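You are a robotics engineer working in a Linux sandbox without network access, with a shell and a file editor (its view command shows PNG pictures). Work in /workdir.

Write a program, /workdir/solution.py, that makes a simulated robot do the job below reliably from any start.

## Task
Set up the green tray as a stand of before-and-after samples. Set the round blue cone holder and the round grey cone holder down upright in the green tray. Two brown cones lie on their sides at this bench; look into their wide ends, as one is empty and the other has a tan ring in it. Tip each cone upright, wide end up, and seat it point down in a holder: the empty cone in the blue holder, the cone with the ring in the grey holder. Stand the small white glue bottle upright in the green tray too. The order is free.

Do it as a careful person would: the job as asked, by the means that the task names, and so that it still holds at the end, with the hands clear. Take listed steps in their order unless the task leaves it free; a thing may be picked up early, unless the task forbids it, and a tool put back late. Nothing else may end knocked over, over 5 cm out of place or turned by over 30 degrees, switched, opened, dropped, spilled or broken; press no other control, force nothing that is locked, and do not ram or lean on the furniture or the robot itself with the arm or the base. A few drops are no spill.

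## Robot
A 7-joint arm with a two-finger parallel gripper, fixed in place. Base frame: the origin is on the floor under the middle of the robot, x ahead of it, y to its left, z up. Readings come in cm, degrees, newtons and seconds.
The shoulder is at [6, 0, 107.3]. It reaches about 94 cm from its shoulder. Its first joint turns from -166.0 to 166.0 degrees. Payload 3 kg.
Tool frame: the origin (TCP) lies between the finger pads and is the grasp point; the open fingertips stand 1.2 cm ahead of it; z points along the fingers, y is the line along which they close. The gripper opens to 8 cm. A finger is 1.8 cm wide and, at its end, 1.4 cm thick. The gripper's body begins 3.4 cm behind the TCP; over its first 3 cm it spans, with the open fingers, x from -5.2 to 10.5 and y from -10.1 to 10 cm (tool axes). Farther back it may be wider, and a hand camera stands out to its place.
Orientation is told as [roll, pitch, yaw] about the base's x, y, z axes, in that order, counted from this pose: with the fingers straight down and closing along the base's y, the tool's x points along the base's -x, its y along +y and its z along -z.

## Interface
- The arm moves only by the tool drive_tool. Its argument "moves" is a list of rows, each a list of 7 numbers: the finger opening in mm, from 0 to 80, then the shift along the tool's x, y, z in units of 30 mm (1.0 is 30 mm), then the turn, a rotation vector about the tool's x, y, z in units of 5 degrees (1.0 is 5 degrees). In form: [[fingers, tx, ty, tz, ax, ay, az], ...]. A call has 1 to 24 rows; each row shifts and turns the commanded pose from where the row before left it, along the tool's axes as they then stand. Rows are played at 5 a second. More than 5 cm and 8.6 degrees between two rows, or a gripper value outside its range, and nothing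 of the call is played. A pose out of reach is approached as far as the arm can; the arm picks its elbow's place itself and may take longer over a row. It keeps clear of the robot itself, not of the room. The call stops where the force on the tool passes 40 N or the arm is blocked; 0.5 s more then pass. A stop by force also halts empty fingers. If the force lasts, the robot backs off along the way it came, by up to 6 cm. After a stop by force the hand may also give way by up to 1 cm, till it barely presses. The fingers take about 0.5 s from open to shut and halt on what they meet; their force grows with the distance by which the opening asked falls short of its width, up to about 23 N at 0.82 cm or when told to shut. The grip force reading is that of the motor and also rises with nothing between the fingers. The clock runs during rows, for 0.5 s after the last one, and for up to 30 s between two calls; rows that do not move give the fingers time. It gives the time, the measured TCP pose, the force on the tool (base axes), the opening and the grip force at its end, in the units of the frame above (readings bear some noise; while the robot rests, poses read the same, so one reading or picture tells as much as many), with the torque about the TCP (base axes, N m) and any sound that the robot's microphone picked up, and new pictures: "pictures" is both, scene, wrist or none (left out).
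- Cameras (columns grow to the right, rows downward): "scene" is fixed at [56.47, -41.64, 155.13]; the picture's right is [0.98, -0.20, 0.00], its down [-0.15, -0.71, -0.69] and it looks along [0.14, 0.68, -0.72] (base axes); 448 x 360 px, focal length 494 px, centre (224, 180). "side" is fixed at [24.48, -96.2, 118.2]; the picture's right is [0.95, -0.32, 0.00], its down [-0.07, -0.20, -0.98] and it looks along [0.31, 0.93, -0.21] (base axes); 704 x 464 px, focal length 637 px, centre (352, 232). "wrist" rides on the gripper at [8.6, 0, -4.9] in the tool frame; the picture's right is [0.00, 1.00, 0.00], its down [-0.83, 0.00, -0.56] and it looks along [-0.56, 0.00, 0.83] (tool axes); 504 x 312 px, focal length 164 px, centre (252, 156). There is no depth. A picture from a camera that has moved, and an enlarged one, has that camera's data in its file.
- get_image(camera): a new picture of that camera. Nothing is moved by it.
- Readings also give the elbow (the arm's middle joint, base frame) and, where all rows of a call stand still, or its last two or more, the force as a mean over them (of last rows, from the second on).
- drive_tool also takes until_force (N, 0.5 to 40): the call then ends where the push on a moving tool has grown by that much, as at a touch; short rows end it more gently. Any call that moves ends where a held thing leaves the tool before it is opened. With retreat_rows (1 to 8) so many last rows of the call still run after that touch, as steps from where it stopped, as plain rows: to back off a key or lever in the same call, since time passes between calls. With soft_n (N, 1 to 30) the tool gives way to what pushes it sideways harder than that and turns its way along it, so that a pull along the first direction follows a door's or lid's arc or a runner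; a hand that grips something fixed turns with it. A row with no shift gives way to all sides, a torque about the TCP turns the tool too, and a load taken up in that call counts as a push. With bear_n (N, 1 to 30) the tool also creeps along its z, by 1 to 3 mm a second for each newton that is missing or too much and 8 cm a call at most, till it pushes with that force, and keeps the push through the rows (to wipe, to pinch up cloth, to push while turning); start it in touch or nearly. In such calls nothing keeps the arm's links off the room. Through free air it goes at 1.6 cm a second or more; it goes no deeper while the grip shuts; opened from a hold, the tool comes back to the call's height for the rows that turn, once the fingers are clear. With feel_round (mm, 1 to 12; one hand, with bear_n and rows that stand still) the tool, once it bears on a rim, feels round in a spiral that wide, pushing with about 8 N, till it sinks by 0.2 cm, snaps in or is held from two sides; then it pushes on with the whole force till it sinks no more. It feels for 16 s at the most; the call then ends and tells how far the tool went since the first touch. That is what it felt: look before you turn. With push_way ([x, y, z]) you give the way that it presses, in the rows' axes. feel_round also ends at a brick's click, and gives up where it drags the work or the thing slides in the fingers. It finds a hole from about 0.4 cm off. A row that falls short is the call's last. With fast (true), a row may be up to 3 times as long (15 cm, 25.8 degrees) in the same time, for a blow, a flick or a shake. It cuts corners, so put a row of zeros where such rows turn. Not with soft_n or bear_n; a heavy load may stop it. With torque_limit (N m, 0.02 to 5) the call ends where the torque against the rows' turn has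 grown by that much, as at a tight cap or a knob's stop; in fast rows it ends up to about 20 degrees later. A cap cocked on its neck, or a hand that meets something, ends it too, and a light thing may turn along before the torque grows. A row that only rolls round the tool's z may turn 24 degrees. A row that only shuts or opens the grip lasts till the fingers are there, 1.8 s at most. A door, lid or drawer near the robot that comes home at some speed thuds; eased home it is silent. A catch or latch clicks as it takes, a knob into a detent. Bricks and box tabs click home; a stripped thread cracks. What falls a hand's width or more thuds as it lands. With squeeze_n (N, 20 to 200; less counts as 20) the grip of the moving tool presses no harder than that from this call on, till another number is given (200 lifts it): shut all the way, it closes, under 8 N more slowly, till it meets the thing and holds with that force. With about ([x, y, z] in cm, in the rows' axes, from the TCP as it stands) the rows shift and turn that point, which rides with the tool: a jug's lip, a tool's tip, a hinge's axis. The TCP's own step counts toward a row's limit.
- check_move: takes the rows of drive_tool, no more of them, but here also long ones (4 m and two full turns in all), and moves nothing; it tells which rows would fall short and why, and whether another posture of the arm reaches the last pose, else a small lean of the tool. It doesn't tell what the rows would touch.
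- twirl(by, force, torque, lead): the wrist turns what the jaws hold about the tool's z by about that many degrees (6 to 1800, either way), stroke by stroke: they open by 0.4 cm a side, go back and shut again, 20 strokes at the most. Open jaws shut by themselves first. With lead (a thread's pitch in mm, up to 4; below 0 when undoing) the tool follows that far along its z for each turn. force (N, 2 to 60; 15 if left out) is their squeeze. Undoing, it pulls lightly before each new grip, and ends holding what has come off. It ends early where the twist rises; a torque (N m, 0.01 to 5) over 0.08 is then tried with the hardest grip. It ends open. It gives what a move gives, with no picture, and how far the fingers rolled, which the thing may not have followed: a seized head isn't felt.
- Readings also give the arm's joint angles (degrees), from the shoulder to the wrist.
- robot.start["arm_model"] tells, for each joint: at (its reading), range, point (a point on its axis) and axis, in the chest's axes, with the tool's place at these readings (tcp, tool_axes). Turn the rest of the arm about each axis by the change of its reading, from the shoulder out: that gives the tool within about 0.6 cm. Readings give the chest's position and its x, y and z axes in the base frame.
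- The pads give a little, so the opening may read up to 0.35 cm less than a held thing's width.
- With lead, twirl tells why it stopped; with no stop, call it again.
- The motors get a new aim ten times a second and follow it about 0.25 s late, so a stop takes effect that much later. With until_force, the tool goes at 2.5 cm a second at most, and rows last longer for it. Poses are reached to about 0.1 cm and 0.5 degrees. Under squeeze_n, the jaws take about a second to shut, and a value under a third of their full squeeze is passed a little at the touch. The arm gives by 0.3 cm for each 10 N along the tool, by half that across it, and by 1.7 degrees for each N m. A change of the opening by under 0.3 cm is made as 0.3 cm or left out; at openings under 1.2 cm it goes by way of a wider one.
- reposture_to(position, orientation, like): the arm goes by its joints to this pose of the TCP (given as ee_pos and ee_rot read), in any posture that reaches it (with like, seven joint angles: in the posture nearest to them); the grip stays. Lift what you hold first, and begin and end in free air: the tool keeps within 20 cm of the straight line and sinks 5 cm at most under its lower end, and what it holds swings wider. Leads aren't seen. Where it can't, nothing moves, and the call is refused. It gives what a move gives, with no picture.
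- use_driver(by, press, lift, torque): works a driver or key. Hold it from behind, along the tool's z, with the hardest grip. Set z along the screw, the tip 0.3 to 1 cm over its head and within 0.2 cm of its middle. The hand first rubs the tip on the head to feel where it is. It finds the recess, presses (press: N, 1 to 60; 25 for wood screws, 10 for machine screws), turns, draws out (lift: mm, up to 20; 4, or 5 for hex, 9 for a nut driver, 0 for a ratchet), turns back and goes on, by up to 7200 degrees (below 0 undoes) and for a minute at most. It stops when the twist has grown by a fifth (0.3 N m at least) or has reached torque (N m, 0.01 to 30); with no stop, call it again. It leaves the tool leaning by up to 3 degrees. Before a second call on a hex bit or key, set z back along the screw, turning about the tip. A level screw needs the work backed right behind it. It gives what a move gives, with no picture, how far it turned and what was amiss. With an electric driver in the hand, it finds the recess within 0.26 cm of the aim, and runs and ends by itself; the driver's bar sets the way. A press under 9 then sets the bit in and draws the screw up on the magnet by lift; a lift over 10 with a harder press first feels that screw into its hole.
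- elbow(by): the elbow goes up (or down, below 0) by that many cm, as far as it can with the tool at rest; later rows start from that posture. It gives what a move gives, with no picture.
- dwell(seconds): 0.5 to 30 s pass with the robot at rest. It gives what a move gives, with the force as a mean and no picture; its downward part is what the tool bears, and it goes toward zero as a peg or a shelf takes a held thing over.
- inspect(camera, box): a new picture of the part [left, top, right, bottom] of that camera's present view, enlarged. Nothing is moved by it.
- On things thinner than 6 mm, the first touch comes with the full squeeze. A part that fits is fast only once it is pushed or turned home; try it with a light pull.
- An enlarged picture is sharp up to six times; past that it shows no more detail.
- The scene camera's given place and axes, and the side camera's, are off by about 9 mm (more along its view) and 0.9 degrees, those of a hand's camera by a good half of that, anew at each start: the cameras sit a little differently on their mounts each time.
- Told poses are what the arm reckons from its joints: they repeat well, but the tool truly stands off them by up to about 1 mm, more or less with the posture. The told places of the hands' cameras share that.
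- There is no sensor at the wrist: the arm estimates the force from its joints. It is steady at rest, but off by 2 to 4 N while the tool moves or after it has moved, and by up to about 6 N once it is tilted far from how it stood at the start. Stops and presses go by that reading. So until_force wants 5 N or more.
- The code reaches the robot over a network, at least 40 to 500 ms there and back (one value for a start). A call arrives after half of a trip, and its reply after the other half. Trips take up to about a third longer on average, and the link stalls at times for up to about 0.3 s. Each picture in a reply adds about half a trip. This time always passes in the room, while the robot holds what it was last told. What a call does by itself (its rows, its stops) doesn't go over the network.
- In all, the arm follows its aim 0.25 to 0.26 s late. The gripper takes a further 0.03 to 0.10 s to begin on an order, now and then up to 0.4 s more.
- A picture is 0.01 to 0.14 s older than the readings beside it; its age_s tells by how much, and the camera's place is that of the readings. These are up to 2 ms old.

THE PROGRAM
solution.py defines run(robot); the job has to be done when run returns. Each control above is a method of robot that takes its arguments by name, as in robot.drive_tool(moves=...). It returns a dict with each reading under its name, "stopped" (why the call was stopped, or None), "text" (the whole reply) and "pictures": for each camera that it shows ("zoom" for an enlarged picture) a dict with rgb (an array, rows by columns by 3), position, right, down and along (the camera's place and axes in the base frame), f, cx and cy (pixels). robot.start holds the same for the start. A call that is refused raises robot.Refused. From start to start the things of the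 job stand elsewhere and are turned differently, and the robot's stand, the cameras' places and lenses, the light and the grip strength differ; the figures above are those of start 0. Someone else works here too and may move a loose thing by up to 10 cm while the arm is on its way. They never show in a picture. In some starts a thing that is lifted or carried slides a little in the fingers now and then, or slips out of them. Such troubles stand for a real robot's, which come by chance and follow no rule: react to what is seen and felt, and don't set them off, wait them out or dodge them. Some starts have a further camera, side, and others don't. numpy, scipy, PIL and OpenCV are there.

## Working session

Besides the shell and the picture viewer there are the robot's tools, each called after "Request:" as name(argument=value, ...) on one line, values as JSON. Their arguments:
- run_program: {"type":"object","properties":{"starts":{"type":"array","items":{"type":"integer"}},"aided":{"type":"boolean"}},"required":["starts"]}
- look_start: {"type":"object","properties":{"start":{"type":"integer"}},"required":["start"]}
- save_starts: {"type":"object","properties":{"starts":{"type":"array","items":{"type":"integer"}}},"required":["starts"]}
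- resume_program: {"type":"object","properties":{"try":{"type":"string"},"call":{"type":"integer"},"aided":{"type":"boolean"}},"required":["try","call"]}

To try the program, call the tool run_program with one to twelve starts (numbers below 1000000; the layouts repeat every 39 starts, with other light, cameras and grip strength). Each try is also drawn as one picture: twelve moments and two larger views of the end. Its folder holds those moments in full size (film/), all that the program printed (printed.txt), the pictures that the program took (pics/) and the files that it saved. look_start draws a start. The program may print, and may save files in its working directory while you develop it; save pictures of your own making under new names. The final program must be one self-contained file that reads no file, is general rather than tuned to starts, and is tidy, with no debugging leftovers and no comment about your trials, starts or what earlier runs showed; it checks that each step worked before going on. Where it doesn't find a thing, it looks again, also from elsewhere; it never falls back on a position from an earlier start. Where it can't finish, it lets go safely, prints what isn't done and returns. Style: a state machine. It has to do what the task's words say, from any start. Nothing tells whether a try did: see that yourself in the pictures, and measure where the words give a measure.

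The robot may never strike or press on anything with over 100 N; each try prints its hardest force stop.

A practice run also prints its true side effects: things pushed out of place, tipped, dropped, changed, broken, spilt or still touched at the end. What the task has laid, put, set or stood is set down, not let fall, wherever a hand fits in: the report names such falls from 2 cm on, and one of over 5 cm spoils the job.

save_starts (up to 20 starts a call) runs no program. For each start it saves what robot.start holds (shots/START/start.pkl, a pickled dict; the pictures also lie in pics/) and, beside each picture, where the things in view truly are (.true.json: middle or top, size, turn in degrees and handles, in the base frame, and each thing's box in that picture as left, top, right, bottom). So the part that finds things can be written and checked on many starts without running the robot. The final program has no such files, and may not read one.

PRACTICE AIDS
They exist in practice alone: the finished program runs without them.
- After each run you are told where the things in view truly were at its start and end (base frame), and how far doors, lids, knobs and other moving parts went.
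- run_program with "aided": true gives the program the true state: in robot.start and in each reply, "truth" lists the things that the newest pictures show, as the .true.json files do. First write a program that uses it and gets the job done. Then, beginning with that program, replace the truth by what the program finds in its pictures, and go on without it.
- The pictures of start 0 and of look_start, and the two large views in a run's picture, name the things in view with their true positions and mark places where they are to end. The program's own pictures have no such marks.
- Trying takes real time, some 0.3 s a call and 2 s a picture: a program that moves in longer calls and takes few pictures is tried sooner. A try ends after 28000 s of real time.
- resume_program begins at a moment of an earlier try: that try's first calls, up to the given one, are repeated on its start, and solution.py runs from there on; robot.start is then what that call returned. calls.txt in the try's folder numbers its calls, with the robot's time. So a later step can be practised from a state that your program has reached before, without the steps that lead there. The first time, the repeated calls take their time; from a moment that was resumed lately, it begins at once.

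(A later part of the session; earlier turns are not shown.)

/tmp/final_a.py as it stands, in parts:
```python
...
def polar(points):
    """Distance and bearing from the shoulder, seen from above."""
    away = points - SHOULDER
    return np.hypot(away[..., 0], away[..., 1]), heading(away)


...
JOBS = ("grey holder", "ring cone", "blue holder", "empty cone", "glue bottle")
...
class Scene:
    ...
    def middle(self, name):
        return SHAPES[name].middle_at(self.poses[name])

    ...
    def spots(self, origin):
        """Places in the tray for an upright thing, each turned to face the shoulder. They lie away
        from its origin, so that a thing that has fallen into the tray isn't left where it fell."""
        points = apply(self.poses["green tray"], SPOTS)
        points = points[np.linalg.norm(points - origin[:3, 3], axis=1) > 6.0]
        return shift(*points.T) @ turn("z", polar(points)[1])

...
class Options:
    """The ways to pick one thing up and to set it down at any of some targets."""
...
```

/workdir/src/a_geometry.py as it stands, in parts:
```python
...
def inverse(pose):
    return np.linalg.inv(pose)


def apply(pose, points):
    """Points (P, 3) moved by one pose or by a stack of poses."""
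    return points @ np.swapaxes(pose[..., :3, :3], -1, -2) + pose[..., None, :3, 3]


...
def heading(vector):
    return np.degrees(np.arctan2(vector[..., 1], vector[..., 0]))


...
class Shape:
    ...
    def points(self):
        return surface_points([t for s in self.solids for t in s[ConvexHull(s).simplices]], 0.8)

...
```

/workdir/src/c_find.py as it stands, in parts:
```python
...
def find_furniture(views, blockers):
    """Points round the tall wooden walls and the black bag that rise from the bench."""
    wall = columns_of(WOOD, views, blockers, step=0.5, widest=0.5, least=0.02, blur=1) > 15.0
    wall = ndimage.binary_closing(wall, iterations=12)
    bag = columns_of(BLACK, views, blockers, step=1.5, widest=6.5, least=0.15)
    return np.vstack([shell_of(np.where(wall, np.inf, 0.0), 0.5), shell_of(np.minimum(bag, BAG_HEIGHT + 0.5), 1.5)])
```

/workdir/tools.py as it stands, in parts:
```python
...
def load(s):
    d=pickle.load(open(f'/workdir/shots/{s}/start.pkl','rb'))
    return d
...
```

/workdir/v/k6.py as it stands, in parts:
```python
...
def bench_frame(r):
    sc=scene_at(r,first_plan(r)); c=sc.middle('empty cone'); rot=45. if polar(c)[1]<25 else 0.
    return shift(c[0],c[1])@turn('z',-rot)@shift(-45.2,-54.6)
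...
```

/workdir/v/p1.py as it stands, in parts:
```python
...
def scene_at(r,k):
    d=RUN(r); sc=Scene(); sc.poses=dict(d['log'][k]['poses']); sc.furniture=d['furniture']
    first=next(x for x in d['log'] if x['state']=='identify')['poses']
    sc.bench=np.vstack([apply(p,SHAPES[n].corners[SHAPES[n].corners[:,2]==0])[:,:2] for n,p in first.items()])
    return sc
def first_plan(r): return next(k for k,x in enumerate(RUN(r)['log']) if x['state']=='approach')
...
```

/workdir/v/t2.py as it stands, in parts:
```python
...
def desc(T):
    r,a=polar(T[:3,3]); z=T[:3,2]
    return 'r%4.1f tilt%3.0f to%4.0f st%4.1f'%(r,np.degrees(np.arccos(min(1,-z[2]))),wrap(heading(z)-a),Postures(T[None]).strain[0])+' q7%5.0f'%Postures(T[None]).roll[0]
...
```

```bash
cd /workdir && cat src/h_job.py src/f_arm.py
```

```text
# ---------------------------------------------------------------- the state machine

State = Enum("State", "SURVEY IDENTIFY PLAN APPROACH GRASP CARRY TOW PLACE SEARCH REVIEW LEAVE")
LOOKING_HEIGHT = BENCH_Z + 32.0
LAST_LOOK = 5.0                         # how far before a grip the hand stops to look again
UNTOLD_CONES = ("first cone", "second cone")
MOST_STEPS = 180


def station(radius, bearing, spin=0.0, back=0.0):
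    """A tool pose high over the bench. With no spin the camera looks away from the robot."""
    return from_polar(radius, bearing, LOOKING_HEIGHT) @ turn("z", bearing + spin) @ shift(x=-back) @ FINGERS_DOWN


class Job:
    """Each state is a method that does one step and returns the next state."""

    def __init__(self, robot):
        self.robot, self.arm, self.scene = robot, Arm(robot), Scene()
        self.eyes = Eyes(robot, self.arm, self.scene)
        self.move = None                # the move under way
        self.holding = False
        self.adjustments = 0            # made to the move under way
        self.lost = {}                  # things to look for, and the points at which to look first
        self.reviewed = False
        self.stations, self.surveyed = [], []

    def run(self):
        state = State.SURVEY
        for _ in range(MOST_STEPS):
            try:
                state = getattr(self, state.name.lower())()
            except self.robot.Refused as refusal:
                print(f"The robot refused a call: {refusal}")
                state = State.CARRY if self.holding else State.PLAN if self.scene.poses else State.LEAVE
            if state is State.LEAVE:
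                break
        self.leave()

    # ---- looking

    def go(self, goal):
        """Travel with an empty hand. A twisted arm is first set right in the free air over the tray."""
        arm, points = self.arm, self.scene.points()
        if not arm.is_twisted() and arm.travel(goal, points):
            return True
        if not arm.is_twisted() or "green tray" not in self.scene.poses:
            return False
        over_tray = self.tray_stations([0.0])[0]
        arm.travel(over_tray, points)
        arm.untwist(over_tray)
        return arm.travel(goal, points)

    def look_from(self, poses, enlarged=False):
        """Pictures from each of the poses that the arm can get to."""
        views = []
        for pose in poses:
            if self.go(pose):
                views += self.eyes.look(enlarged)
        return views

    def look_at(self, point, direction):
        for pose in viewpoints(point, direction, self.eyes.mount, self.scene.points())[:4]:
            views = self.look_from([pose])
            if views:
                return views
        return []

    def tray_stations(self, spins):
        return [station(*polar(self.scene.middle("green tray")), spin, 3.5) for spin in spins]

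    def find_tray(self):
        """Place the tray roughly, then look at it from three sides. Returns those pictures."""
        start = self.robot.start["pictures"]
        sweep_round = (self.look_from([station(52.0, bearing)]) for bearing in (0, 45, 90, -45, -90))
        for views in itertools.chain([[View(start["scene"])]], sweep_round):
            looks, tray = [], rough_tray(views) if views else None
            for spin in (90.0, 0.0, -90.0):
                if tray is not None:
                    self.scene.poses["green tray"] = tray
                    looks += self.look_from(self.tray_stations([spin]))
                    tray = rough_tray(looks) if looks else None
            if tray is not None:
                self.scene.poses["green tray"] = tray
                return looks
        self.scene.poses.pop("green tray", None)
        return []

    def survey(self):
        """Find the tray, the camera's true place on the hand, the loose things and the furniture."""
        scene, eyes = self.scene, self.eyes
        views = self.find_tray()
        if not views:
            return State.LEAVE
        eyes.calibrate_on_tray(views)
        bearing = polar(scene.middle("green tray"))[1]

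        beside = {side: from_polar(*grid(np.arange(60.0, 90.0, 2.0), bearing + side * np.arange(15.0, 32.0)),
                                   BENCH_Z)[:, :3, 3] for side in (-1, 1)}
        side = max(beside, key=lambda side: mean_likeness(views, WHITE, beside[side])[0].mean())
        eyes.balance(views, beside[side])
        self.stations = [station(62.0, bearing + side * offset) for offset in (19.0, 38.0, 55.0, -19.0, -38.0)]
        views += self.look_from(self.stations[:2], enlarged=True)
        missing = ["blue holder", *UNTOLD_CONES, "grey holder", "glue bottle"]
        for _ in range(2):
            missing = [name for name in missing if not eyes.find(name, views, WHOLE_BENCH, doubt=0.12)]
            eyes.calibrate(views, (0.5, 0.3, 0.2))
        scene.furniture = find_furniture(views, scene.things())
        for name in missing:
            self.look_for(name, eyes.hunches[name][:3])
        scene.bench = np.vstack([apply(pose, shape.corners[shape.corners[:, 2] == 0])[:, :2]
                                 for shape, pose in scene.things()])
        self.surveyed = views
        return State.IDENTIFY

    def identify(self):
        """Look into the cones' wide ends to tell the one with the ring from the empty one."""
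        scene, evidence, moved = self.scene, {}, False
        for name in [name for name in UNTOLD_CONES if name in scene.poses]:
            for aside in (0.0, 40.0, -40.0):
                pose = scene.poses[name]
                mouth = apply(pose, CONE_LENGTH * UP[None])[0]
                views = self.look_at(mouth, turn("z", aside)[:3, :3] @ pose[:3, 2] + 0.5 * UP)
                sight = self.eyes.track(name, views, closely=True) if views else Sight.HIDDEN
                self.surveyed += views
                moved |= sight in (Sight.MOVED, Sight.GONE)
                if sight is Sight.GONE and not self.look_for(name, [scene.middle(name)]):
                    break
                lightness = self.eyes.ring_evidence(name, views) if sight in (Sight.SAME, Sight.MOVED) else None
                if lightness is not None:
                    evidence[name] = lightness
                    break
        if not moved:
            self.eyes.calibrate(self.surveyed, (0.3, 0.2))
        self.surveyed = []
        darker_first = sorted(UNTOLD_CONES, key=lambda name: evidence.get(name, 0.0))
        for name, kind in zip(darker_first, ("empty cone", "ring cone")):
            if evidence and name in scene.poses:
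                scene.poses[kind] = scene.poses.pop(name)
        return State.PLAN

    def look_for(self, name, points):
        """Look round each of some points from several sides, and then over the whole bench."""
        scene, eyes, handled = self.scene, self.eyes, bool(self.scene.tries)
        if name == "green tray":
            views = self.look_from(self.tray_stations((0.0, -90.0)))
            tray = rough_tray(views) if views else None
            if tray is not None:
                scene.poses[name] = refine(TRAY, tray, views, scene.things(name), spans=(2.0, 1.0, 0.3)).pose
            return tray is not None
        scene.poses.pop(name, None)
        for point in points:
            (radius, bearing), views = polar(point), []
            for spins in ((0.0, -80.0), (80.0, 160.0)):
                poses = [shift(z=-7.0) @ station(min(radius, 74.0), bearing, spin, 6.0) for spin in spins]
                views += self.look_from(poses)
                if views and eyes.find(name, views, tiles_round(point, 20.0), disturbed=handled):
                    return True
        views = self.look_from(self.tray_stations([0.0]))
        for stations in (self.stations[:2], self.stations[2:]):
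            views += self.look_from(stations, enlarged=True)
            if views and eyes.find(name, views, WHOLE_BENCH, doubt=0.05, disturbed=handled):
                return True
        return False

    def check_scene(self, views, closely):
        """Compare the pictures with the scene. Notes what is lost, and tells whether anything changed."""
        changed = False
        for name in sorted(self.scene.poses, key=lambda name: (name not in closely, name not in SEATS)):
            if not (self.holding and name == self.move.name or self.scene.is_covered(name)):
                sight = self.eyes.track(name, views, name in closely)
                changed |= sight in (Sight.MOVED, Sight.GONE)
                if sight is Sight.GONE:
                    self.lost[name] = [self.scene.middle(name)]
        return changed

    def search(self):
        """Look for one of the lost things. None of them is trusted to be where it was."""
        for name in set(self.lost) - {"green tray"}:
            self.scene.poses.pop(name, None)
        name = next(iter(self.lost))
        if not self.look_for(name, self.lost.pop(name)):
            print(f"The {name} is not to be found.")
        return State.PLAN

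    # ---- moving things

    def plan(self):
        if self.lost:
            return State.SEARCH
        self.move = Planner(self.scene).next_move()
        if self.move is None:
            return State.LEAVE if self.reviewed else State.REVIEW
        self.scene.tries[self.move.name] += 1
        self.reviewed, self.adjustments = False, 0
        return State.APPROACH

    def approach(self):
        """Hover in front of the thing and make sure of its place."""
        pick = self.move.origin @ self.move.grip
        if not self.go(pick @ shift(z=-HOVER)):
            self.scene.failures.append(pick)
            return State.PLAN
        return State.GRASP if self.aim() else State.PLAN

    def aim(self):
        """Look at the thing that is to be gripped and correct the move. Tells whether it still holds."""
        move, before = self.move, self.scene.poses[self.move.name]
        if self.check_scene(self.eyes.look(), closely=[move.name]):
            return False
        pose, grip = self.scene.poses[move.name] @ inverse(before) @ move.origin, move.grip
        if SHAPES[move.name] is not CONE and lean(pose) < 10:
            grip = inverse(pose) @ shift(*(pose - move.origin)[:3, 3]) @ move.origin @ move.grip
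        self.move = replace(move, origin=pose, grip=grip, goal=move.goal @ move.grip @ inverse(grip))
        return True

    def grasp(self):
        """Come in along the fingers, look once more, and grip."""
        arm = self.arm
        pick = self.move.origin @ self.move.grip
        blocked = arm.move_to(pick @ shift(z=-LAST_LOOK), 2.0)
        if not blocked and not self.aim():
            arm.move_to(pick @ shift(z=-HOVER), 2.0)
            return State.PLAN
        pick = self.move.origin @ self.move.grip
        blocked = blocked or arm.move_to(pick @ shift(z=-LAST_LOOK + 0.5)) or arm.move_to(pick, until_force=14.0)
        if not blocked and arm.is_at(pick, 0.35, 3.0):
            arm.set_fingers(0.0)
            self.holding = self.has_hold()
            if self.holding:
                arm.move_to(shift(z=LIFT) @ pick, 0.5)
                return State.CARRY
        self.scene.failures.append(pick)
        return self.let_go()

    def has_hold(self):
        """Whether the opening fits the grip. If not, the thing may still hang by a narrower part."""
        least, most = GRIP_WIDTHS[SHAPES[self.move.name]]
        return least < self.arm.opening < most

    def carry(self):
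        """Check the thing in the fingers and the place for it, and bring it over that place."""
        arm, scene, name = self.arm, self.scene, self.move.name
        if not self.has_hold():
            return self.dropped() if arm.is_empty() else State.PLACE
        views = self.eyes.look()
        self.move = self.move.slid_to(self.eyes.grip_now(name, self.move.grip, views))
        scene.poses[name] = arm.pose @ inverse(self.move.grip)
        near_goal = arm.is_at(self.move.over_goal, 5.0, 40.0)
        self.check_scene(views, closely=[SEATS.get(name)] if near_goal else [])
        self.adjustments += 1
        if self.adjustments > 8:
            return State.PLACE
        needs_target = self.move.final or self.move.pull is not None
        if needs_target and (SEATS.get(name) in self.lost or "green tray" in self.lost):
            self.move = self.move.back(scene)
        for move in set_downs(scene, self.move):
            self.move = move
            if arm.is_at(move.over_goal, 1.2, 6.0):
                arm.move_to(move.over_goal, 0.5)
                return State.PLACE if move.pull is None else State.TOW
            before = arm.pose
            arrived = arm.travel(move.over_goal, scene.points(name), SHAPES[name], inverse(move.grip))
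            if arrived or not self.has_hold():
                return State.CARRY
            scene.failures.append(move.goal @ move.grip)
            if not arm.is_at(before):
                return State.CARRY
        return State.PLACE

    def tow(self):
        """Dip the cone's point into its holder, draw that nearer, and take the cone back."""
        arm, move, holder = self.arm, self.move, SEATS[self.move.name]
        hooked = move.goal @ move.grip
        if not arm.move_to(hooked, 1.0, until_force=8.0):
            arm.move_to(move.pull @ hooked, 0.5, until_force=14.0)
        self.scene.poses[holder] = shift(*(arm.pose - hooked)[:2, 3]) @ self.scene.poses[holder]
        self.lost[holder] = [self.scene.middle(holder)]
        arm.move_to(shift(z=HOOK_DEPTH + 3.0) @ arm.pose, 0.5)
        self.move, self.adjustments = move.back(self.scene), 0
        return State.CARRY

    def place(self):
        """Lower the thing till it bears on what is under it, and let go."""
        arm, shape = self.arm, SHAPES[self.move.name]
        held = inverse(self.move.grip)
        rest_z = self.move.goal[2, 3]
        if not arm.is_at(self.move.over_goal, 1.5, 8.0):
            rest_z = (arm.pose @ held)[2, 3] - shape.lowest(arm.pose @ held) + BENCH_Z
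        for force in (6.0, 9.0):
            height = (arm.pose @ held)[2, 3] - rest_z
            arm.move_to(shift(z=-height - 2.2) @ arm.pose, 1.0, until_force=force)
            if not self.has_hold() and arm.is_empty():
                return self.dropped()
            if (arm.pose @ held)[2, 3] - rest_z < 0.4:
                break
        pose, goal, name = arm.pose @ held, self.move.goal, self.move.name
        if difference(pose, self.move.origin)[0] < 2.0:
            self.scene.failures.append(arm.pose)
        seated = name in SEATS and self.move.final and difference(pose, goal)[0] < 2.0
        self.scene.fallen.discard(name)
        self.scene.poses[name] = goal if seated else self.scene.at_rest(name, pose)
        return self.let_go()

    def let_go(self):
        """Open the fingers, back off and see where the thing is."""
        self.arm.set_fingers(FULL_OPENING)
        self.holding = False
        self.arm.move_to(self.arm.pose @ shift(z=-HOVER), 2.0)
        self.check_scene(self.eyes.look(), closely=[self.move.name])
        return State.PLAN

    def dropped(self):
        """The thing has left the fingers: rise clear of it and look for it."""
        arm, name = self.arm, self.move.name
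        print(f"The {name} slipped out of the fingers.")
        self.lost[name] = [arm.pose[:3, 3]]
        self.scene.fallen.add(name)
        self.holding = False
        arm.move_to(shift(z=max(BENCH_Z + 18.0 - arm.pose[2, 3], 2.0)) @ arm.pose)
        arm.set_fingers(FULL_OPENING)
        self.scene.poses.pop(name)
        return State.PLAN

    # ---- ending

    def review(self):
        """Look over the tray from two sides to see that all stands as it should. Whatever
        doesn't is searched for once more, in case it was taken for something else."""
        scene = self.scene
        self.reviewed = True
        scene.fallen.clear()
        views = self.look_from(self.tray_stations((0.0, -90.0)))
        if views:
            self.check_scene(views, closely=list(scene.poses))
        for name in JOBS:
            if name not in scene.poses:
                self.lost[name] = [scene.middle("green tray")]
            elif not scene.is_done(name) and (name not in SEATS or scene.is_done(SEATS[name])):
                self.lost.setdefault(name, [])
        return State.PLAN

    def leave(self):
        if self.holding:
            self.place()
        if self.arm.pose[2, 3] < BENCH_Z + 20.0:
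            self.arm.move_to(shift(z=BENCH_Z + 22.0 - self.arm.pose[2, 3]) @ self.arm.pose)
        undone = [name for name in JOBS if "green tray" not in self.scene.poses or not self.scene.is_done(name)]
        print("Not in place: " + ", ".join(undone) if undone else "The stand of samples is set up.")


def run(robot):
    Job(robot).run()


# ---------------------------------------------------------------- the arm

FELL_SHORT = "the arm fell short"


class Arm:
    """Moves the tool along lists of poses and keeps the latest readings."""
    ROWS = 24

    def __init__(self, robot):
        self.robot = robot
        self.ordered = FULL_OPENING
        self.note(robot.start)

    def note(self, reply):
        roll, pitch, yaw = reply["ee_rot"]
        self.pose = (shift(*reply["ee_pos"]) @ turn("z", yaw) @ turn("y", pitch) @ turn("x", roll)
                     @ FINGERS_DOWN)
        self.opening, self.joints = reply["opening"], reply["joint angles"]
        self.roll = self.joints[6] + self.joints[4] * np.cos(np.radians(self.joints[5]))
        return reply["stopped"]

    def rows(self, way):
        steps = inverse(np.vstack([self.pose[None], way[:-1]])) @ way
        turns = Rotation.from_matrix(steps[:, :3, :3]).as_rotvec(degrees=True)
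        return np.column_stack([np.full(len(way), 10 * self.ordered), steps[:, :3, 3] / 3, turns / 5]).tolist()

    def is_at(self, goal, distance=0.5, angle=2.0):
        return bool(np.all(np.less(difference(self.pose, goal), (distance, angle))))

    def follow(self, way, **options):
        """Drive through the poses and come to rest. Tells why the arm stopped early, if it did."""
        way = np.vstack([way, way[-1:], way[-1:]])
        while len(way):
            way = np.vstack([straight(self.pose, way[0], 4.0)[:-1], way])
            stopped = self.note(self.robot.drive_tool(moves=self.rows(way[:self.ROWS]), **options))
            if stopped:
                return stopped
            if not self.is_at(way[:self.ROWS][-1], 3.0, 12.0):
                return FELL_SHORT
            way = way[self.ROWS:]
        return None

    def move_to(self, goal, step=1.5, **options):
        return self.follow(np.vstack([straight(self.pose, goal, step)[:-1], goal[None]]), **options)

    def reaches(self, way):
        """Whether the arm can follow the poses, going by their first stretch and by a sample of them all."""
        parts = [way[:self.ROWS]]
        if len(way) > self.ROWS:
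            parts.append(way[np.linspace(0, len(way) - 1, self.ROWS).astype(int)])
        try:
            return all("every row is in reach" in self.robot.check_move(moves=self.rows(part))["text"]
                       for part in parts)
        except self.robot.Refused:
            return False

    def travel(self, goal, points, *load):
        """Go to a pose by a route that keeps clear of the points. Tells whether the arm got there.
        If a joint comes to its end on the way, the arm goes back the way it came."""
        if self.is_at(goal):
            return True
        start = self.pose
        way = next(filter(self.reaches, routes(start, self.roll, goal, points, *load)[:8]), None)
        if way is None:
            return False
        stopped = self.follow(way)
        if stopped == FELL_SHORT:
            got_to = np.argmin([np.dot(difference(self.pose, pose), [1.0, 0.3]) for pose in way])
            self.follow(np.vstack([way[:got_to][::-1], start[None]]))
        return not stopped and self.is_at(goal, 1.0, 4.0)

    def is_twisted(self):
        """Whether the upper arm or the wrist has rolled over, which leaves the joints little room."""
        return abs(self.joints[2]) > 100.0 or (abs(self.joints[4]) > 100.0 and self.joints[5] < 10.0)

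    def untwist(self, goal):
        """Go to a pose by the joints, and take the plain posture there. This needs free air all round."""
        plain = [polar(goal[:3, 3])[1], 20.0, 0.0, 95.0, 0.0, 65.0, Postures(goal[None]).roll[0]]
        angles = Rotation.from_matrix((goal @ inverse(FINGERS_DOWN))[:3, :3]).as_euler("xyz", degrees=True)
        self.note(self.robot.reposture_to(position=goal[:3, 3].tolist(), orientation=angles.tolist(),
                                          like=np.array(plain).tolist()))

    def is_empty(self):
        """Whether the fingers, once they have come to rest, are shut on nothing."""
        self.set_fingers(0.0)
        return self.opening < 0.1

    def set_fingers(self, opening):
        self.ordered = opening
        self.note(self.robot.drive_tool(moves=self.rows(np.array([self.pose] * 3))))
```

```bash
cd /workdir && cat src/g_eyes.py; cat mk.sh; cat v/k7.py v/k6.py v/p1.py
```

```text
# ---------------------------------------------------------------- the hand camera

Sight = Enum("Sight", "SAME MOVED HIDDEN GONE")
CONVINCING = {TRAY: 0.5, HOLDER: 0.58, CONE: 0.66, BOTTLE: 0.55}    # outline support that counts as found
UNUSUAL = 0.08                                                      # more is asked of a disturbed thing
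LOOKALIKE_TURNS = {TRAY: [0.0], HOLDER: [0.0, 20.0, -20.0], CONE: [0.0], BOTTLE: [0.0, 36.0, -36.0, 72.0, -72.0]}
MIDDLE_PART = np.array([0.18, 0.083, 0.82, 0.724])                  # of the picture, clear of the fingers


def tiles_round(point, reach):
    tiles = bench_grid(6.0, BENCH_Z).reshape(-1, 3)
    return tiles[(np.linalg.norm((tiles - point)[:, :2], axis=1) < reach) & (np.abs(polar(tiles)[0] - 72) < 31)]


WHOLE_BENCH = tiles_round(SHOULDER, np.inf)


class Eyes:
    """Takes the hand camera's pictures and keeps the scene in step with them."""

    def __init__(self, robot, arm, scene):
        self.robot, self.arm, self.scene = robot, arm, scene
        self.mount = inverse(arm.pose) @ View(robot.start["pictures"]["wrist"]).told
        self.error = np.zeros(6)        # of the camera's told place on the hand
        self.cast = np.zeros(3)         # of its colours
        self.hunches = {}               # where each thing seemed to be in the last search for it

    def look(self, enlarged=False):
        pictures = [self.robot.get_image(camera="wrist")["pictures"]["wrist"]]
        if enlarged:
            part = (MIDDLE_PART * np.tile(pictures[0]["rgb"].shape[1::-1], 2)).round().astype(int).tolist()
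            pictures.append(self.robot.inspect(camera="wrist", box=part)["pictures"]["zoom"])
        views = [View(picture, self.mount, self.arm.opening) for picture in pictures]
        for view in views:
            view.camera = view.told @ small_motion(self.error)
            view.take_off(self.cast)
        return views

    def balance(self, views, bench):
        """Measure the colour cast at points that are mostly bare bench, and take it off the pictures."""
        cast = np.median(np.vstack([view.colours_at(bench) for view in views]), axis=0) - BARE_BENCH
        self.cast += cast
        for view in views:
            view.take_off(cast)

    def calibrate(self, views, spans):
        self.error, poses = calibrate(views, self.scene.things(), self.error, spans)
        self.scene.poses.update(zip(list(self.scene.poses), poses))

    def calibrate_on_tray(self, views):
        """Calibrate from several guesses of the tray's place, since its parallel edges are easily confused."""
        results = []
        for guess in self.scene.poses["green tray"] @ shift(*grid(*[[-1.3, -0.4, 0.4, 1.3]] * 2)):
            error, (tray,) = calibrate(views, [(TRAY, guess)], self.error, (2.0, 1.2, 0.6, 0.3))
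            results.append((refine(TRAY, tray, views, (), IN_PLACE, spans=(0.25,)).support, error, tray))
        _, self.error, self.scene.poses["green tray"] = max(results, key=lambda result: result[0])
        self.calibrate(views, (0.3,))

    def find(self, name, views, tiles, doubt=0.0, disturbed=False):
        """Search the tiles for a thing, and note its pose if it is there beyond the doubt. A disturbed
        thing may have toppled or be leaning; a cone may also lie on top of something, or have been
        pushed aside in its holder."""
        scene, shape, holder = self.scene, SHAPES[name], SEATS.get(name)
        others = scene.things(name)
        sharp = sum(view.frames(view.project(tiles)) & (view.scale(tiles) > 2.4) for view in views)
        tiles = tiles[sharp >= len(views) / 3.5]

        def matches(rests, blockers=others, tiles=tiles, **fitting):
            return search(shape, COLOURS[name], rests, views, tiles, scene.floor, blockers, **fitting)

        unusual = matches(TOPPLED[shape]) if disturbed else []
        seats = [scene.poses[holder]] if holder in scene.poses else []
        if disturbed and holder:
            by_tray = tiles[np.linalg.norm(tiles - scene.middle("green tray"), axis=1) < 24.0]
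            unusual += [fit for rests in PERCHED for fit in matches(rests, others, by_tray, **ASKEW)]
            seats += [scene.at_rest(holder, fit.pose) for fit in matches(SEATED, scene.things(name, holder))[:1]]
        fits = matches(AS_FOUND[shape]) + [replace(fit, support=fit.support - UNUSUAL) for fit in unusual]
        for seat in seats:
            blockers = [*scene.things(name, holder), (HOLDER, seat)]
            seated = refine(CONE, seat @ shift(z=CONE_SEAT), views, blockers, IN_SEAT)
            if seated.share > 0.5:
                fits.append(replace(seated, support=self.support(name, seated, views)))
        fits.sort(key=lambda fit: -fit.support)
        self.hunches[name] = [fit.pose[:3, 3] for fit in fits if fit.support > 0.3]
        if fits and disturbed and len(views) > 1:
            leaning = refine(shape, fits[0].pose, views, others, **ASKEW)
            sunk = scene.headroom(name, leaning.pose) < -0.4
            if not sunk and fits[0].support + 0.15 < leaning.support < 2.5 * fits[0].support:
                fits[0] = replace(leaning, support=leaning.support - UNUSUAL)
        if not fits or fits[0].support < CONVINCING[shape] + doubt:
            return False
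        scene.poses[name] = fits[0].pose
        if holder and lean(fits[0].pose) < 7 and not scene.is_done(name):
            scene.poses[holder] = scene.at_rest(holder, fits[0].pose)
        return True

    def track(self, name, views, closely=False):
        """Check that a thing is where it was. If it is looked at closely, its pose is measured
        anew, and it is searched for round there if need be."""
        scene, shape = self.scene, SHAPES[name]
        pose, middle, others = scene.poses[name], scene.middle(name), scene.things(name)
        if min(np.linalg.norm(view.camera[:3, 3] - middle) for view in views) > 40.0:
            return Sight.HIDDEN
        unmoved = refine(shape, pose, views, others, IN_PLACE, spans=(0.35, 0.25))
        if unmoved.share < (0.25 if closely or shape is TRAY else 0.6):
            return Sight.HIDDEN
        if not closely and self.support(name, unmoved, views) > CONVINCING[shape] - 0.25:
            return Sight.SAME
        freedom = IN_SEAT if shape is CONE and lean(pose) < 30 else ON_BENCH
        starts = pose @ turn("z", LOOKALIKE_TURNS[shape] if lean(pose) < 30 else [0.0])
        fits = [refine(shape, start, views, others, freedom) for start in starts]
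        best = max(fits + [replace(unmoved, support=unmoved.support - 0.03)], key=lambda fit: fit.support)
        if self.support(name, best, views) > CONVINCING[shape] - 0.1:
            scene.poses[name] = best.pose if closely else pose
        elif shape is TRAY or not closely or not self.find(name, views, tiles_round(middle, 14.0), doubt=0.08):
            return Sight.GONE
        if not closely and np.linalg.norm(shape.middle_at(best.pose) - middle) > 1.5:
            return Sight.GONE
        return Sight.MOVED if np.linalg.norm(scene.middle(name) - middle) > 1.0 else Sight.SAME

    def support(self, name, fit, views):
        share = colour_share(SHAPES[name], COLOURS[name], fit.pose, views, self.scene.things(name))
        return fit.support * min(1.0, 0.4 + 2.0 * share)

    def grip_now(self, name, grip, views):
        """The grip as the pictures show it, if the thing has slid in the fingers."""
        shape, tool, others = SHAPES[name], views[0].tool, self.scene.things(name)
        unmoved, slid = 0.0, []
        for spin in turn("z", LOOKALIKE_TURNS[shape]):
            start = tool @ inverse(grip) @ spin
            fit = refine(shape, start, views, others, 0.1 * IN_FINGERS[shape], tool, (0.35, 0.25))
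            unmoved = max(unmoved, fit.support)
            fit = refine(shape, start, views, others, IN_FINGERS[shape], tool, (1.2, 0.7, 0.35, 0.2))
            slid.append(replace(fit, pose=fit.pose @ inverse(spin)))
        fit = max(slid, key=lambda fit: fit.support)
        return inverse(fit.pose) @ tool if fit.support > max(CONVINCING[shape] - 0.1, unmoved + 0.1) else grip

    def ring_evidence(self, name, views):
        """How light and how little red a cone's mouth is, or None if it doesn't show.
        It is above zero for the tan ring and below zero for the dark brown inside."""
        view, pose = views[0], self.scene.poses[name]
        mouth = apply(pose, oval(2.1, CONE_LENGTH - 0.2))
        colours = view.colours_at(mouth, self.scene.things(name))
        if len(colours) < 0.7 * len(mouth) or unit(view.camera[:3, 3] - mouth.mean(0)) @ pose[:3, 2] < 0.5:
            return None
        brightness, redness, _ = np.median(colours, axis=0)
        return brightness - 2.0 * redness - 2.2
cd /workdir
if [ "$1" = final ]; then cat src/[a-z]_*.py > solution.py; else cat src/[a-z]_*.py exp/devlog.py > solution.py; fi
python -m pyflakes solution.py 2>/dev/null | grep -v "redefinition of unused 'run'"; python -c "import ast;ast.parse(open('solution.py').read())"
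from k6 import *
import glob,re,time,resource,pickle
ims=[]; out={}
for f in sorted(glob.glob('/workdir/runs/04[0468]_start*/data.pkl')):
    r=':'.join(re.search(r'(\d+)_start(\d+)',f).groups())
    try: sc,vs=survey_views(r)
    except Exception as e: continue
    B=bench_frame(r); t=time.time(); F=find_furniture(vs,sc.things()); t=time.time()-t; out[r]=F
    l=apply(inverse(B),F); old=apply(inverse(B),sc.furniture); w=l[(l[:,0]>55)&(l[:,2]<76)]
    print(r,len(old),len(F),'%.1fs'%t,'y0 %.1f'%w[w[:,0]<72,1].min(),[float(round(w[(w[:,1]>=y)&(w[:,1]<y+3),0].min(initial=99),1)) for y in range(54,90,3)])
    im=np.zeros((190,256,3),np.uint8)
    for P,c in ((old,(255,120,0)),(l,(0,0,255))):
        for p in P[P[:,2]<76]: cv2.circle(im,(int((p[0]+35)*2),int((125-p[1])*2)),0,c,-1)
    cv2.putText(im,r,(90,180),0,0.4,(255,255,255)); ims.append(im)
pickle.dump(out,open('furn.pkl','wb'))
ims+=[0*ims[0]]*(-len(ims)%5); cv2.imwrite('a.png',np.vstack([np.hstack(ims[i:i+5]) for i in range(0,len(ims),5)])); print(resource.getrusage(0).ru_maxrss/1024)
from p1 import *
def survey_views(r):
    d=RUN(r); k=max(i for i,x in enumerate(d['log']) if x['state']=='survey')
    vs=[VIEW(r,i) for i in range(k+1)]; sc=scene_at(r,first_plan(r))
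    b=polar(sc.middle('green tray'))[1]
    pts=from_polar(*grid(np.arange(60.0, 90.0, 2.0), b - np.arange(15.0, 32.0)), BENCH_Z)[:, :3, 3]
    cast=np.median(np.vstack([v.colours_at(pts) for v in vs[:3]]),axis=0)-BARE_BENCH
    for v in vs: v.camera=v.told@small_motion(d['log'][k+1]['error']); v.take_off(cast)
    sc.poses=dict(d['log'][k+1]['poses'])
    return sc,vs
def bench_frame(r):
    sc=scene_at(r,first_plan(r)); c=sc.middle('empty cone'); rot=45. if polar(c)[1]<25 else 0.
    return shift(c[0],c[1])@turn('z',-rot)@shift(-45.2,-54.6)
if __name__=='__main__':
    ims=[]
    for r in sys.argv[1:]:
        sc,vs=survey_views(r); B=bench_frame(r)
        X,Y=np.meshgrid(np.arange(50,85,0.25),np.arange(100,40,-0.25)); P=apply(B,np.stack([X.ravel(),Y.ravel(),np.full(X.size,75.5)],1))
        shown=np.array([v.shows(P,sc.things()) for v in vs]); alike=np.array([v.likeness(WOOD,P)>0.02 for v in vs])
        t=(shown.sum(0)>1)&(alike|~shown).all(0)
        im=np.zeros((X.size,3),np.uint8); im[:,0]=35*shown.sum(0); im[t,2]=255; im[t,1]=160; im=im.reshape(X.shape+(3,))
        im[::4,int((68.8-50)*4)]=(0,255,0)
        ims.append(cv2.resize(im,None,fx=1.8,fy=1.8,interpolation=0))
    cv2.imwrite('a.png',np.vstack([np.hstack(ims[:5]),np.hstack(ims[5:])]))
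from lg import *
from t2 import desc
def scene_at(r,k):
    d=RUN(r); sc=Scene(); sc.poses=dict(d['log'][k]['poses']); sc.furniture=d['furniture']
    first=next(x for x in d['log'] if x['state']=='identify')['poses']
    sc.bench=np.vstack([apply(p,SHAPES[n].corners[SHAPES[n].corners[:,2]==0])[:,:2] for n,p in first.items()])
    return sc
def first_plan(r): return next(k for k,x in enumerate(RUN(r)['log']) if x['state']=='approach')
def play(sc,show=True):
    out=[]
    for k in range(10):
        pl=Planner(sc); m=pl.next_move()
        if m is None: break
        out.append(m.name.split()[0]+'*'*(not m.final))
        if show: print('  %-11s %d cost%6.1f | %s | %s | %s'%(m.name,m.final,pl.least_cost((0,)*len(pl.names)),desc(m.origin@m.grip),desc(m.goal@m.grip),(inverse(sc.poses['green tray'])@m.goal)[:2,3]),pl.struck)
        sc.poses[m.name]=m.goal; sc.tries[m.name]+=1
        if all(sc.is_done(n) for n in JOBS): break
    return out,[n for n in JOBS if not sc.is_done(n)]
if __name__=='__main__':
    for r in sys.argv[1:]: print(r); print(play(scene_at(r,first_plan(r))))
```

```bash
cd /workdir && export OMP_NUM_THREADS=1 OPENBLAS_NUM_THREADS=1 && sed -i 's/least=0.02, blur=1/least=0.02, blur=2/' src/c_find.py && bash mk.sh && cd v && time python k7.py
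```

```text
040:348 2660 2877 1.4s y0 55.5 [68.5, 68.5, 68.5, 69.0, 69.0, 69.0, 69.0, 68.5, 68.5, 68.5, 70.0, 99.0]
040:349 2768 3048 1.3s y0 55.4 [68.4, 68.4, 68.4, 68.4, 68.4, 68.4, 68.4, 68.4, 68.4, 68.4, 68.4, 99.0]
040:350 2695 3067 1.2s y0 55.5 [68.9, 68.9, 68.4, 68.4, 68.4, 68.4, 68.9, 68.4, 68.4, 68.4, 68.4, 99.0]
040:351 1988 2857 1.4s y0 55.5 [68.3, 68.0, 68.0, 68.0, 68.0, 68.0, 68.0, 68.0, 68.0, 68.0, 68.0, 69.0]
040:352 2474 2598 1.3s y0 55.5 [68.5, 68.5, 68.5, 68.5, 68.5, 68.5, 68.5, 68.5, 68.5, 99.0, 99.0, 99.0]
040:353 2714 3024 1.2s y0 55.0 [68.5, 68.5, 68.5, 68.5, 68.5, 68.5, 68.5, 68.5, 68.5, 68.5, 68.5, 99.0]
040:354 1983 3254 1.1s y0 55.4 [68.2, 68.2, 68.2, 68.2, 68.2, 68.2, 68.2, 68.2, 68.2, 68.2, 68.2, 70.3]
040:355 2024 3202 1.1s y0 55.4 [68.2, 68.2, 68.2, 68.2, 68.2, 68.2, 68.2, 67.9, 67.9, 68.2, 68.2, 70.3]
040:356 1805 2425 1.0s y0 55.5 [69.0, 68.0, 68.0, 68.0, 68.0, 68.0, 68.0, 68.0, 70.1, 99.0, 99.0, 99.0]
040:357 2685 2896 1.1s y0 55.5 [68.5, 68.5, 68.5, 68.5, 68.5, 68.5, 68.5, 68.5, 68.5, 68.5, 68.5, 99.0]
040:358 2839 2963 1.1s y0 55.5 [68.6, 68.6, 68.6, 69.1, 69.1, 69.1, 69.1, 68.6, 68.6, 68.6, 68.6, 99.0]
040:359 2050 3445 1.2s y0 55.4 [69.3, 68.6, 68.3, 68.3, 68.3, 68.3, 68.3, 68.3, 68.3, 68.3, 68.3, 70.4]
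044:360 1962 3171 1.1s y0 55.4 [68.3, 68.3, 68.3, 68.3, 68.3, 68.3, 68.3, 68.3, 68.3, 68.3, 68.3, 70.4]
044:361 2451 2606 1.1s y0 55.5 [68.5, 68.5, 68.5, 68.5, 68.5, 68.5, 68.5, 68.5, 68.5, 99.0, 99.0, 99.0]
044:362 3072 3227 1.2s y0 55.0 [68.6, 68.6, 68.6, 68.6, 68.6, 68.6, 68.6, 68.6, 68.6, 68.6, 68.6, 99.0]
044:363 2902 3276 1.2s y0 55.4 [68.4, 68.4, 68.4, 68.4, 68.4, 68.4, 68.4, 68.4, 68.4, 68.4, 68.4, 99.0]
044:364 2767 3077 1.0s y0 55.4 [68.6, 68.6, 68.6, 68.6, 68.6, 68.6, 68.6, 68.6, 68.6, 68.6, 68.6, 99.0]
044:365 2724 2817 1.2s y0 55.5 [68.4, 68.4, 68.4, 68.4, 68.4, 68.4, 68.4, 68.4, 68.4, 68.4, 68.4, 99.0]
044:366 2022 3727 1.3s y0 55.5 [68.3, 67.9, 67.9, 68.3, 68.3, 68.3, 68.3, 68.3, 67.5, 68.3, 68.3, 70.4]
044:367 2696 3006 1.3s y0 55.4 [68.5, 68.5, 68.5, 68.5, 68.5, 68.5, 68.5, 68.5, 68.5, 68.5, 68.5, 99.0]
044:368 2709 3112 1.4s y0 55.5 [68.4, 68.4, 68.4, 68.4, 68.4, 68.4, 68.4, 68.4, 68.4, 68.4, 68.4, 99.0]
044:369 2738 3079 1.4s y0 55.5 [68.6, 68.6, 68.6, 68.6, 68.6, 68.6, 68.6, 68.6, 68.6, 68.6, 68.6, 99.0]
044:370 2497 2621 1.2s y0 55.5 [68.4, 68.4, 68.4, 68.4, 68.4, 68.4, 68.4, 68.4, 68.4, 99.0, 99.0, 99.0]
044:371 2679 3051 1.4s y0 55.5 [68.4, 68.4, 68.4, 68.4, 68.4, 68.4, 68.4, 68.4, 68.4, 68.4, 68.4, 99.0]
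046:70 2104 3008 1.2s y0 55.5 [68.0, 68.0, 68.0, 68.0, 68.0, 68.0, 68.0, 67.6, 67.6, 68.0, 68.0, 69.1]
048:375 2064 3428 1.4s y0 55.5 [68.0, 68.0, 68.0, 68.0, 67.6, 68.0, 68.0, 68.0, 68.0, 68.0, 68.0, 69.0]
048:377 1911 3025 1.2s y0 55.1 [68.3, 68.3, 68.3, 68.3, 67.9, 68.3, 68.3, 68.3, 67.9, 67.9, 99.0, 99.0]
463.1484375
real	0m37.793s
user	0m33.816s
sys	0m3.685s
```

```bash
cd /workdir/v && export OMP_NUM_THREADS=1 OPENBLAS_NUM_THREADS=1 && cat > k8.py <<'E'
from k6 import *
import pickle
F=pickle.load(open('furn.pkl','rb'))
for r in sys.argv[1:]:
    sc=scene_at(r,first_plan(r)); B=bench_frame(r)
    print(r,'bottle',(inverse(B)@sc.poses['glue bottle'])[:3,3].round(1),'polar',np.round(polar(sc.middle('glue bottle')),1),'turn',heading((inverse(B)@sc.poses['glue bottle'])[:3,0]).round())
    for label,dx in (('model',0),('+0.4',0.4),('+0.8',0.8),('+1.2',1.2)):
        l=apply(inverse(B),F[r]); l[l[:,0]>55,0]+=dx; sc.furniture=apply(B,l)
        o=Options(sc,'glue bottle',sc.spots(sc.poses['glue bottle']),sc.points(*JOBS))
        c=o.picks.cost; k=np.unravel_index(c.argmin(),c.shape)
        print('  ',label,np.isfinite(c).sum(),'%.1f'%c.min(),desc(o.picks.tools[k]) if np.isfinite(c.min()) else '')
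E
python k8.py 048:375 046:70 040:351 040:356 044:366; cat t2.py | head -20
```

```text
048:375 bottle [65.8 65.  75. ] polar [86.4 -0.4] turn 121.0
   model 8 7.0 r86.3 tilt 50 to -44 st 1.2 q7   96
   +0.4 15 6.0 r86.3 tilt 50 to -44 st 1.2 q7   96
   +0.8 22 5.1 r86.3 tilt 38 to -44 st 0.7 q7   73
   +1.2 25 4.5 r86.3 tilt 56 to -44 st 1.0 q7  -77
046:70 bottle [66.2 74.3 75. ] polar [93.4  3.5] turn 167.0
   model 0 inf 
   +0.4 0 inf 
   +0.8 0 inf 
   +1.2 0 inf 
040:351 bottle [61.8 74.3 75. ] polar [90.6  5.6] turn 42.0
   model 14 5.0 r90.5 tilt 50 to -23 st 2.1 q7 -123
   +0.4 14 4.8 r90.5 tilt 50 to -23 st 2.1 q7 -123
   +0.8 14 4.5 r90.4 tilt 50 to  -8 st 1.1 q7   27
   +1.2 14 4.0 r90.4 tilt 50 to  -8 st 1.1 q7   27
040:356 bottle [60.6 56.8 75. ] polar [84.1  3. ] turn 71.0
   model 175 1.5 r83.9 tilt 40 to   8 st 0.6 q7 -186
   +0.4 180 1.3 r83.9 tilt 40 to  -7 st 0.2 q7 -151
   +0.8 182 1.2 r83.9 tilt 40 to  -7 st 0.2 q7 -151
   +1.2 186 1.0 r83.9 tilt 40 to  -7 st 0.2 q7 -151
044:366 bottle [61.1 58.8 75. ] polar [78.8 -1.1] turn 105.0
   model 195 1.6 r78.6 tilt 40 to   1 st 0.2 q7 -174
   +0.4 202 1.4 r78.6 tilt 40 to   1 st 0.2 q7 -174
   +0.8 208 1.3 r78.6 tilt 40 to   1 st 0.2 q7 -174
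   +1.2 214 1.3 r78.6 tilt 40 to   1 st 0.2 q7 -174
import sys,time; sys.path.insert(0,'/workdir')
from dev import *
from tools import load, truth
np.set_printoptions(suppress=True,precision=2,linewidth=200)
import os
WX=float(os.environ.get('WX',68))
def furniture(P):
    d=P['brown'][1]; yaw=heading(d[:3,2])+15; yaw=0 if abs(yaw)<20 else -45
    c=apply(d,CONE.middle[None])[0]
    B=shift(c[0],c[1],0)@turn('z',yaw)@shift(-45.2,-54.6,0)
    wall=np.vstack([box([WX],np.arange(52.5,98,1.5),np.arange(75,120,1.5)),box(np.arange(WX,76,1.5),[52.5],np.arange(75,120,1.5))])
    bag=np.vstack([box(np.arange(-25,-2.6,2.0)+0.3,np.arange(48,94,2.),[90]),box([-2.7],np.arange(48,94,2.),np.arange(76,90,2.))])
    return apply(B,np.vstack([wall,bag]))
NAMES={'tray':'green tray','grey':'grey holder','blue':'blue holder','bottle':'glue bottle','finis':'ring cone','brown':'empty cone'}
def scene_of(T):
    P=true_poses(T); sc=Scene()
    for k,(sh,p) in P.items():
        if sh is CONE: p=p@turn('z',0)
        sc.poses[NAMES[k]]=p
    sc.furniture=furniture(P)
```

```bash
cd /workdir && ls runs | tail -16; ls runs/047_start377; cat runs/047_start377/printed.txt; cat v/p9.py; cat v/p12.py; cat v/lg.py; sed -n 20,40p v/t2.py
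```

```text
046_start31
046_start70
047_start372
047_start373
047_start374
047_start375
047_start376
047_start377
047_start378
047_start379
047_start380
047_start381
047_start382
047_start383
048_start375
048_start377
calls.txt
film
film.png
pics
printed.txt
solution.py
Not in place: blue holder, empty cone
from p1 import *
import time
rng=np.random.default_rng(int(sys.argv[1])); res=[]
for r in sys.argv[2:]:
    d=RUN(r); k=next(k for k,x in enumerate(d['log']) if x['state']=='approach' and x['move']['name']=='glue bottle')
    for i in range(5):
        sc=scene_at(r,k); o=sc.poses['glue bottle'][:3,3]; t=sc.middle('green tray')
        while True:
            f=rng.uniform(0,1.05)*(i>=3); p=o+(t-o)*f+rng.normal(0,4,3); p[2]=sc.floor(p[None])[0]
            pose=shift(*p)@resting(BOTTLE,90.0,rng.uniform(0,360))
            if BOTTLE.gaps(pose[None],sc.points('glue bottle'))[0]>0.2: break
        sc.poses['glue bottle']=pose; it=sc.in_tray(p[None])[0]; t0=time.time(); gap=KDTree(sc.points('glue bottle')).query(p)[0]
        pk=Planner(sc).options['glue bottle'].picks.cost.min(); o,left=play(sc,False)
        print(r,i,'tray' if it else 'bench','r%.0f hd%.0f gap%.0f pick %.1f'%(polar(p)[0],wrap(heading(pose[:3,2])-polar(p)[1]),gap,pk),' '.join(x for x in o if 'glue' in x),'LEFT %s'%left if left else 'ok','%.0fs'%(time.time()-t0),flush=True)
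from p1 import *
import time,data,dev
def grips_used(sc):
    out=[]
    for k in range(10):
        pl=Planner(sc); m=pl.next_move()
        if m is None: break
        s=m.name.split()[0]+'*'*(not m.final)
        if 'glue' in s:
            pts=sc.points(m.name); tools=np.array([m.origin@m.grip,m.goal@m.grip]); po=Postures(tools); g=np.minimum(HAND_ON_ITS_WAY_IN.gaps(tools,pts),arm_gaps(po.balls,pts))
            s+='(z%.1f t%.0f r%.0f>%.0f gap %.1f %.1f st %.1f %.1f)'%(m.grip[2,3],180-lean(m.grip),*polar(tools[:,:3,3])[0],*g,*po.strain)
        out.append(s); sc.poses[m.name]=m.goal; sc.tries[m.name]+=1
        if all(sc.is_done(n) for n in JOBS): break
    return ' '.join(out),[n for n in JOBS if not sc.is_done(n)]
if __name__=='__main__':
  extra=float(sys.argv[1]); g=grips_for(BOTTLE); g.cost+=extra*(g.poses[:,:,2,3]>6)
  for r in sys.argv[2:]:
    sc=scene_at(r,first_plan(r)); t=time.time()
    print(r,'%.1f'%Planner(sc).least_cost((0,)*5),*grips_used(sc),flush=True)
import sys; sys.path.insert(0,'/workdir')
from data import *
from functools import lru_cache
@lru_cache(4)
def RUN(r):
    d=L('/workdir/runs/%s_start%s/data.pkl'%tuple(r.split(':')))
    d['mount']=inverse(Arm(type('R',(),dict(start=d['start']))).pose)@View(d['start']['pictures']['wrist']).told
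    return d
def VIEW(r,k):
    d=RUN(r); e=d['log'][k]; v=View(e['pic'],d['mount'],e['opening']); v.camera=v.told@small_motion(e['error'] if e['state']!='survey' else d['log'][7]['error']); return v
def TRUE(r,k): return {NAMES[n]:p for n,(sh,p) in true_poses([t for t in RUN(r)['log'][k]['truth'] if t.get('centre',t.get('top',[0,0,0]))[2]>74]).items()}
def edges_im(v,shape,pose,others=(),k=3,half=70,span=0.25):
    e=Edges(v,shape,pose,span,others); im=cv2.resize(v.rgb[:,:,::-1],None,fx=k,fy=k,interpolation=cv2.INTER_CUBIC)
    im=(255*(im/255.)**0.7).astype(np.uint8)
    P=v.project(apply(pose,e.points)); m=dot(P-e.pixels,e.normals) if len(P) else []
    for p,c,mm in zip(P,e.clear,m): cv2.circle(im,tuple(np.round((p+0.5)*k-0.5).astype(int)),2,(0,255,0) if c and abs(mm)<max(1,0.1*e.scale) else (0,0,255) if c else (255,0,0),-1)
    c=(v.project(apply(pose,shape.middle[None])[0])*k).astype(int); h=half*k
    im=cv2.copyMakeBorder(im,h,h,h,h,0); c=np.clip(c,0,v.size*k)
    return im[c[1]:c[1]+2*h,c[0]:c[0]+2*h]
def fk(m,q):
    T=np.eye(4); pts=[]
    for a,p,ax,x in zip(m['at'],m['point'],m['axis'],q):
        p=np.array(p)+[0,0,107.3]; pts.append(apply(T,p[None])[0]); T=T@shift(*p)@twist(np.array(ax)*(x-a))@shift(*-p)
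    E=shift(*(np.array(m['tcp'])+[0,0,107.3])); E[:3,:3]=np.array(m['tool_axes']).T
    return T@E,np.array(pts)
    sc.furniture=furniture(P)
    sc.bench=np.vstack([apply(p,SHAPES[n].corners[SHAPES[n].corners[:,2]<0.1])[:,:2] for n,p in sc.poses.items()])
    return sc
def desc(T):
    r,a=polar(T[:3,3]); z=T[:3,2]
    return 'r%4.1f tilt%3.0f to%4.0f st%4.1f'%(r,np.degrees(np.arccos(min(1,-z[2]))),wrap(heading(z)-a),Postures(T[None]).strain[0])+' q7%5.0f'%Postures(T[None]).roll[0]
if __name__=='__main__':
  for s in map(int,sys.argv[1:]):
    sc=scene_of(truth(s)); print('== layout',s)
    for k in range(9):
        t=time.time(); pl=Planner(sc); m=pl.next_move(); t=time.time()-t
        if m is None: print('   none; undone',[n for n in JOBS if not sc.is_done(n)]); break
        pick=sc.poses[m.name]@m.grip; place=m.goal@m.grip
        t2=time.time(); R=routes(shift(z=1)@pick,Postures(pick[None]).roll[0],m.over_goal,sc.points(m.name),SHAPES[m.name],inverse(m.grip)); t2=time.time()-t2
        print('  %-11s %d cost%6.1f | %s | %s | %s %.1fs routes %d %.1fs jump %s'%(m.name,sc.in_tray(m.goal[None,:3,3])[0],pl.least_cost((0,)*5),desc(pick),desc(place),(inverse(sc.poses['green tray'])@m.goal)[:2,3],t,len(R),t2,[int(np.abs(np.diff(Postures(w).roll,prepend=Postures(pick[None]).roll[0])).max()) for w in R[:8]]))
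        sd=set_downs(sc,m)
        if not sd or difference(sd[0].goal,m.goal)[0]>0.01 or difference(sd[0].goal,m.goal)[1]>1: print(' SETDOWN DIFFERS',len(sd) and '%.1f %.0f'%difference(sd[0].goal,m.goal))
        sc.poses[m.name]=m.goal
        if all(sc.is_done(n) for n in JOBS): break
```

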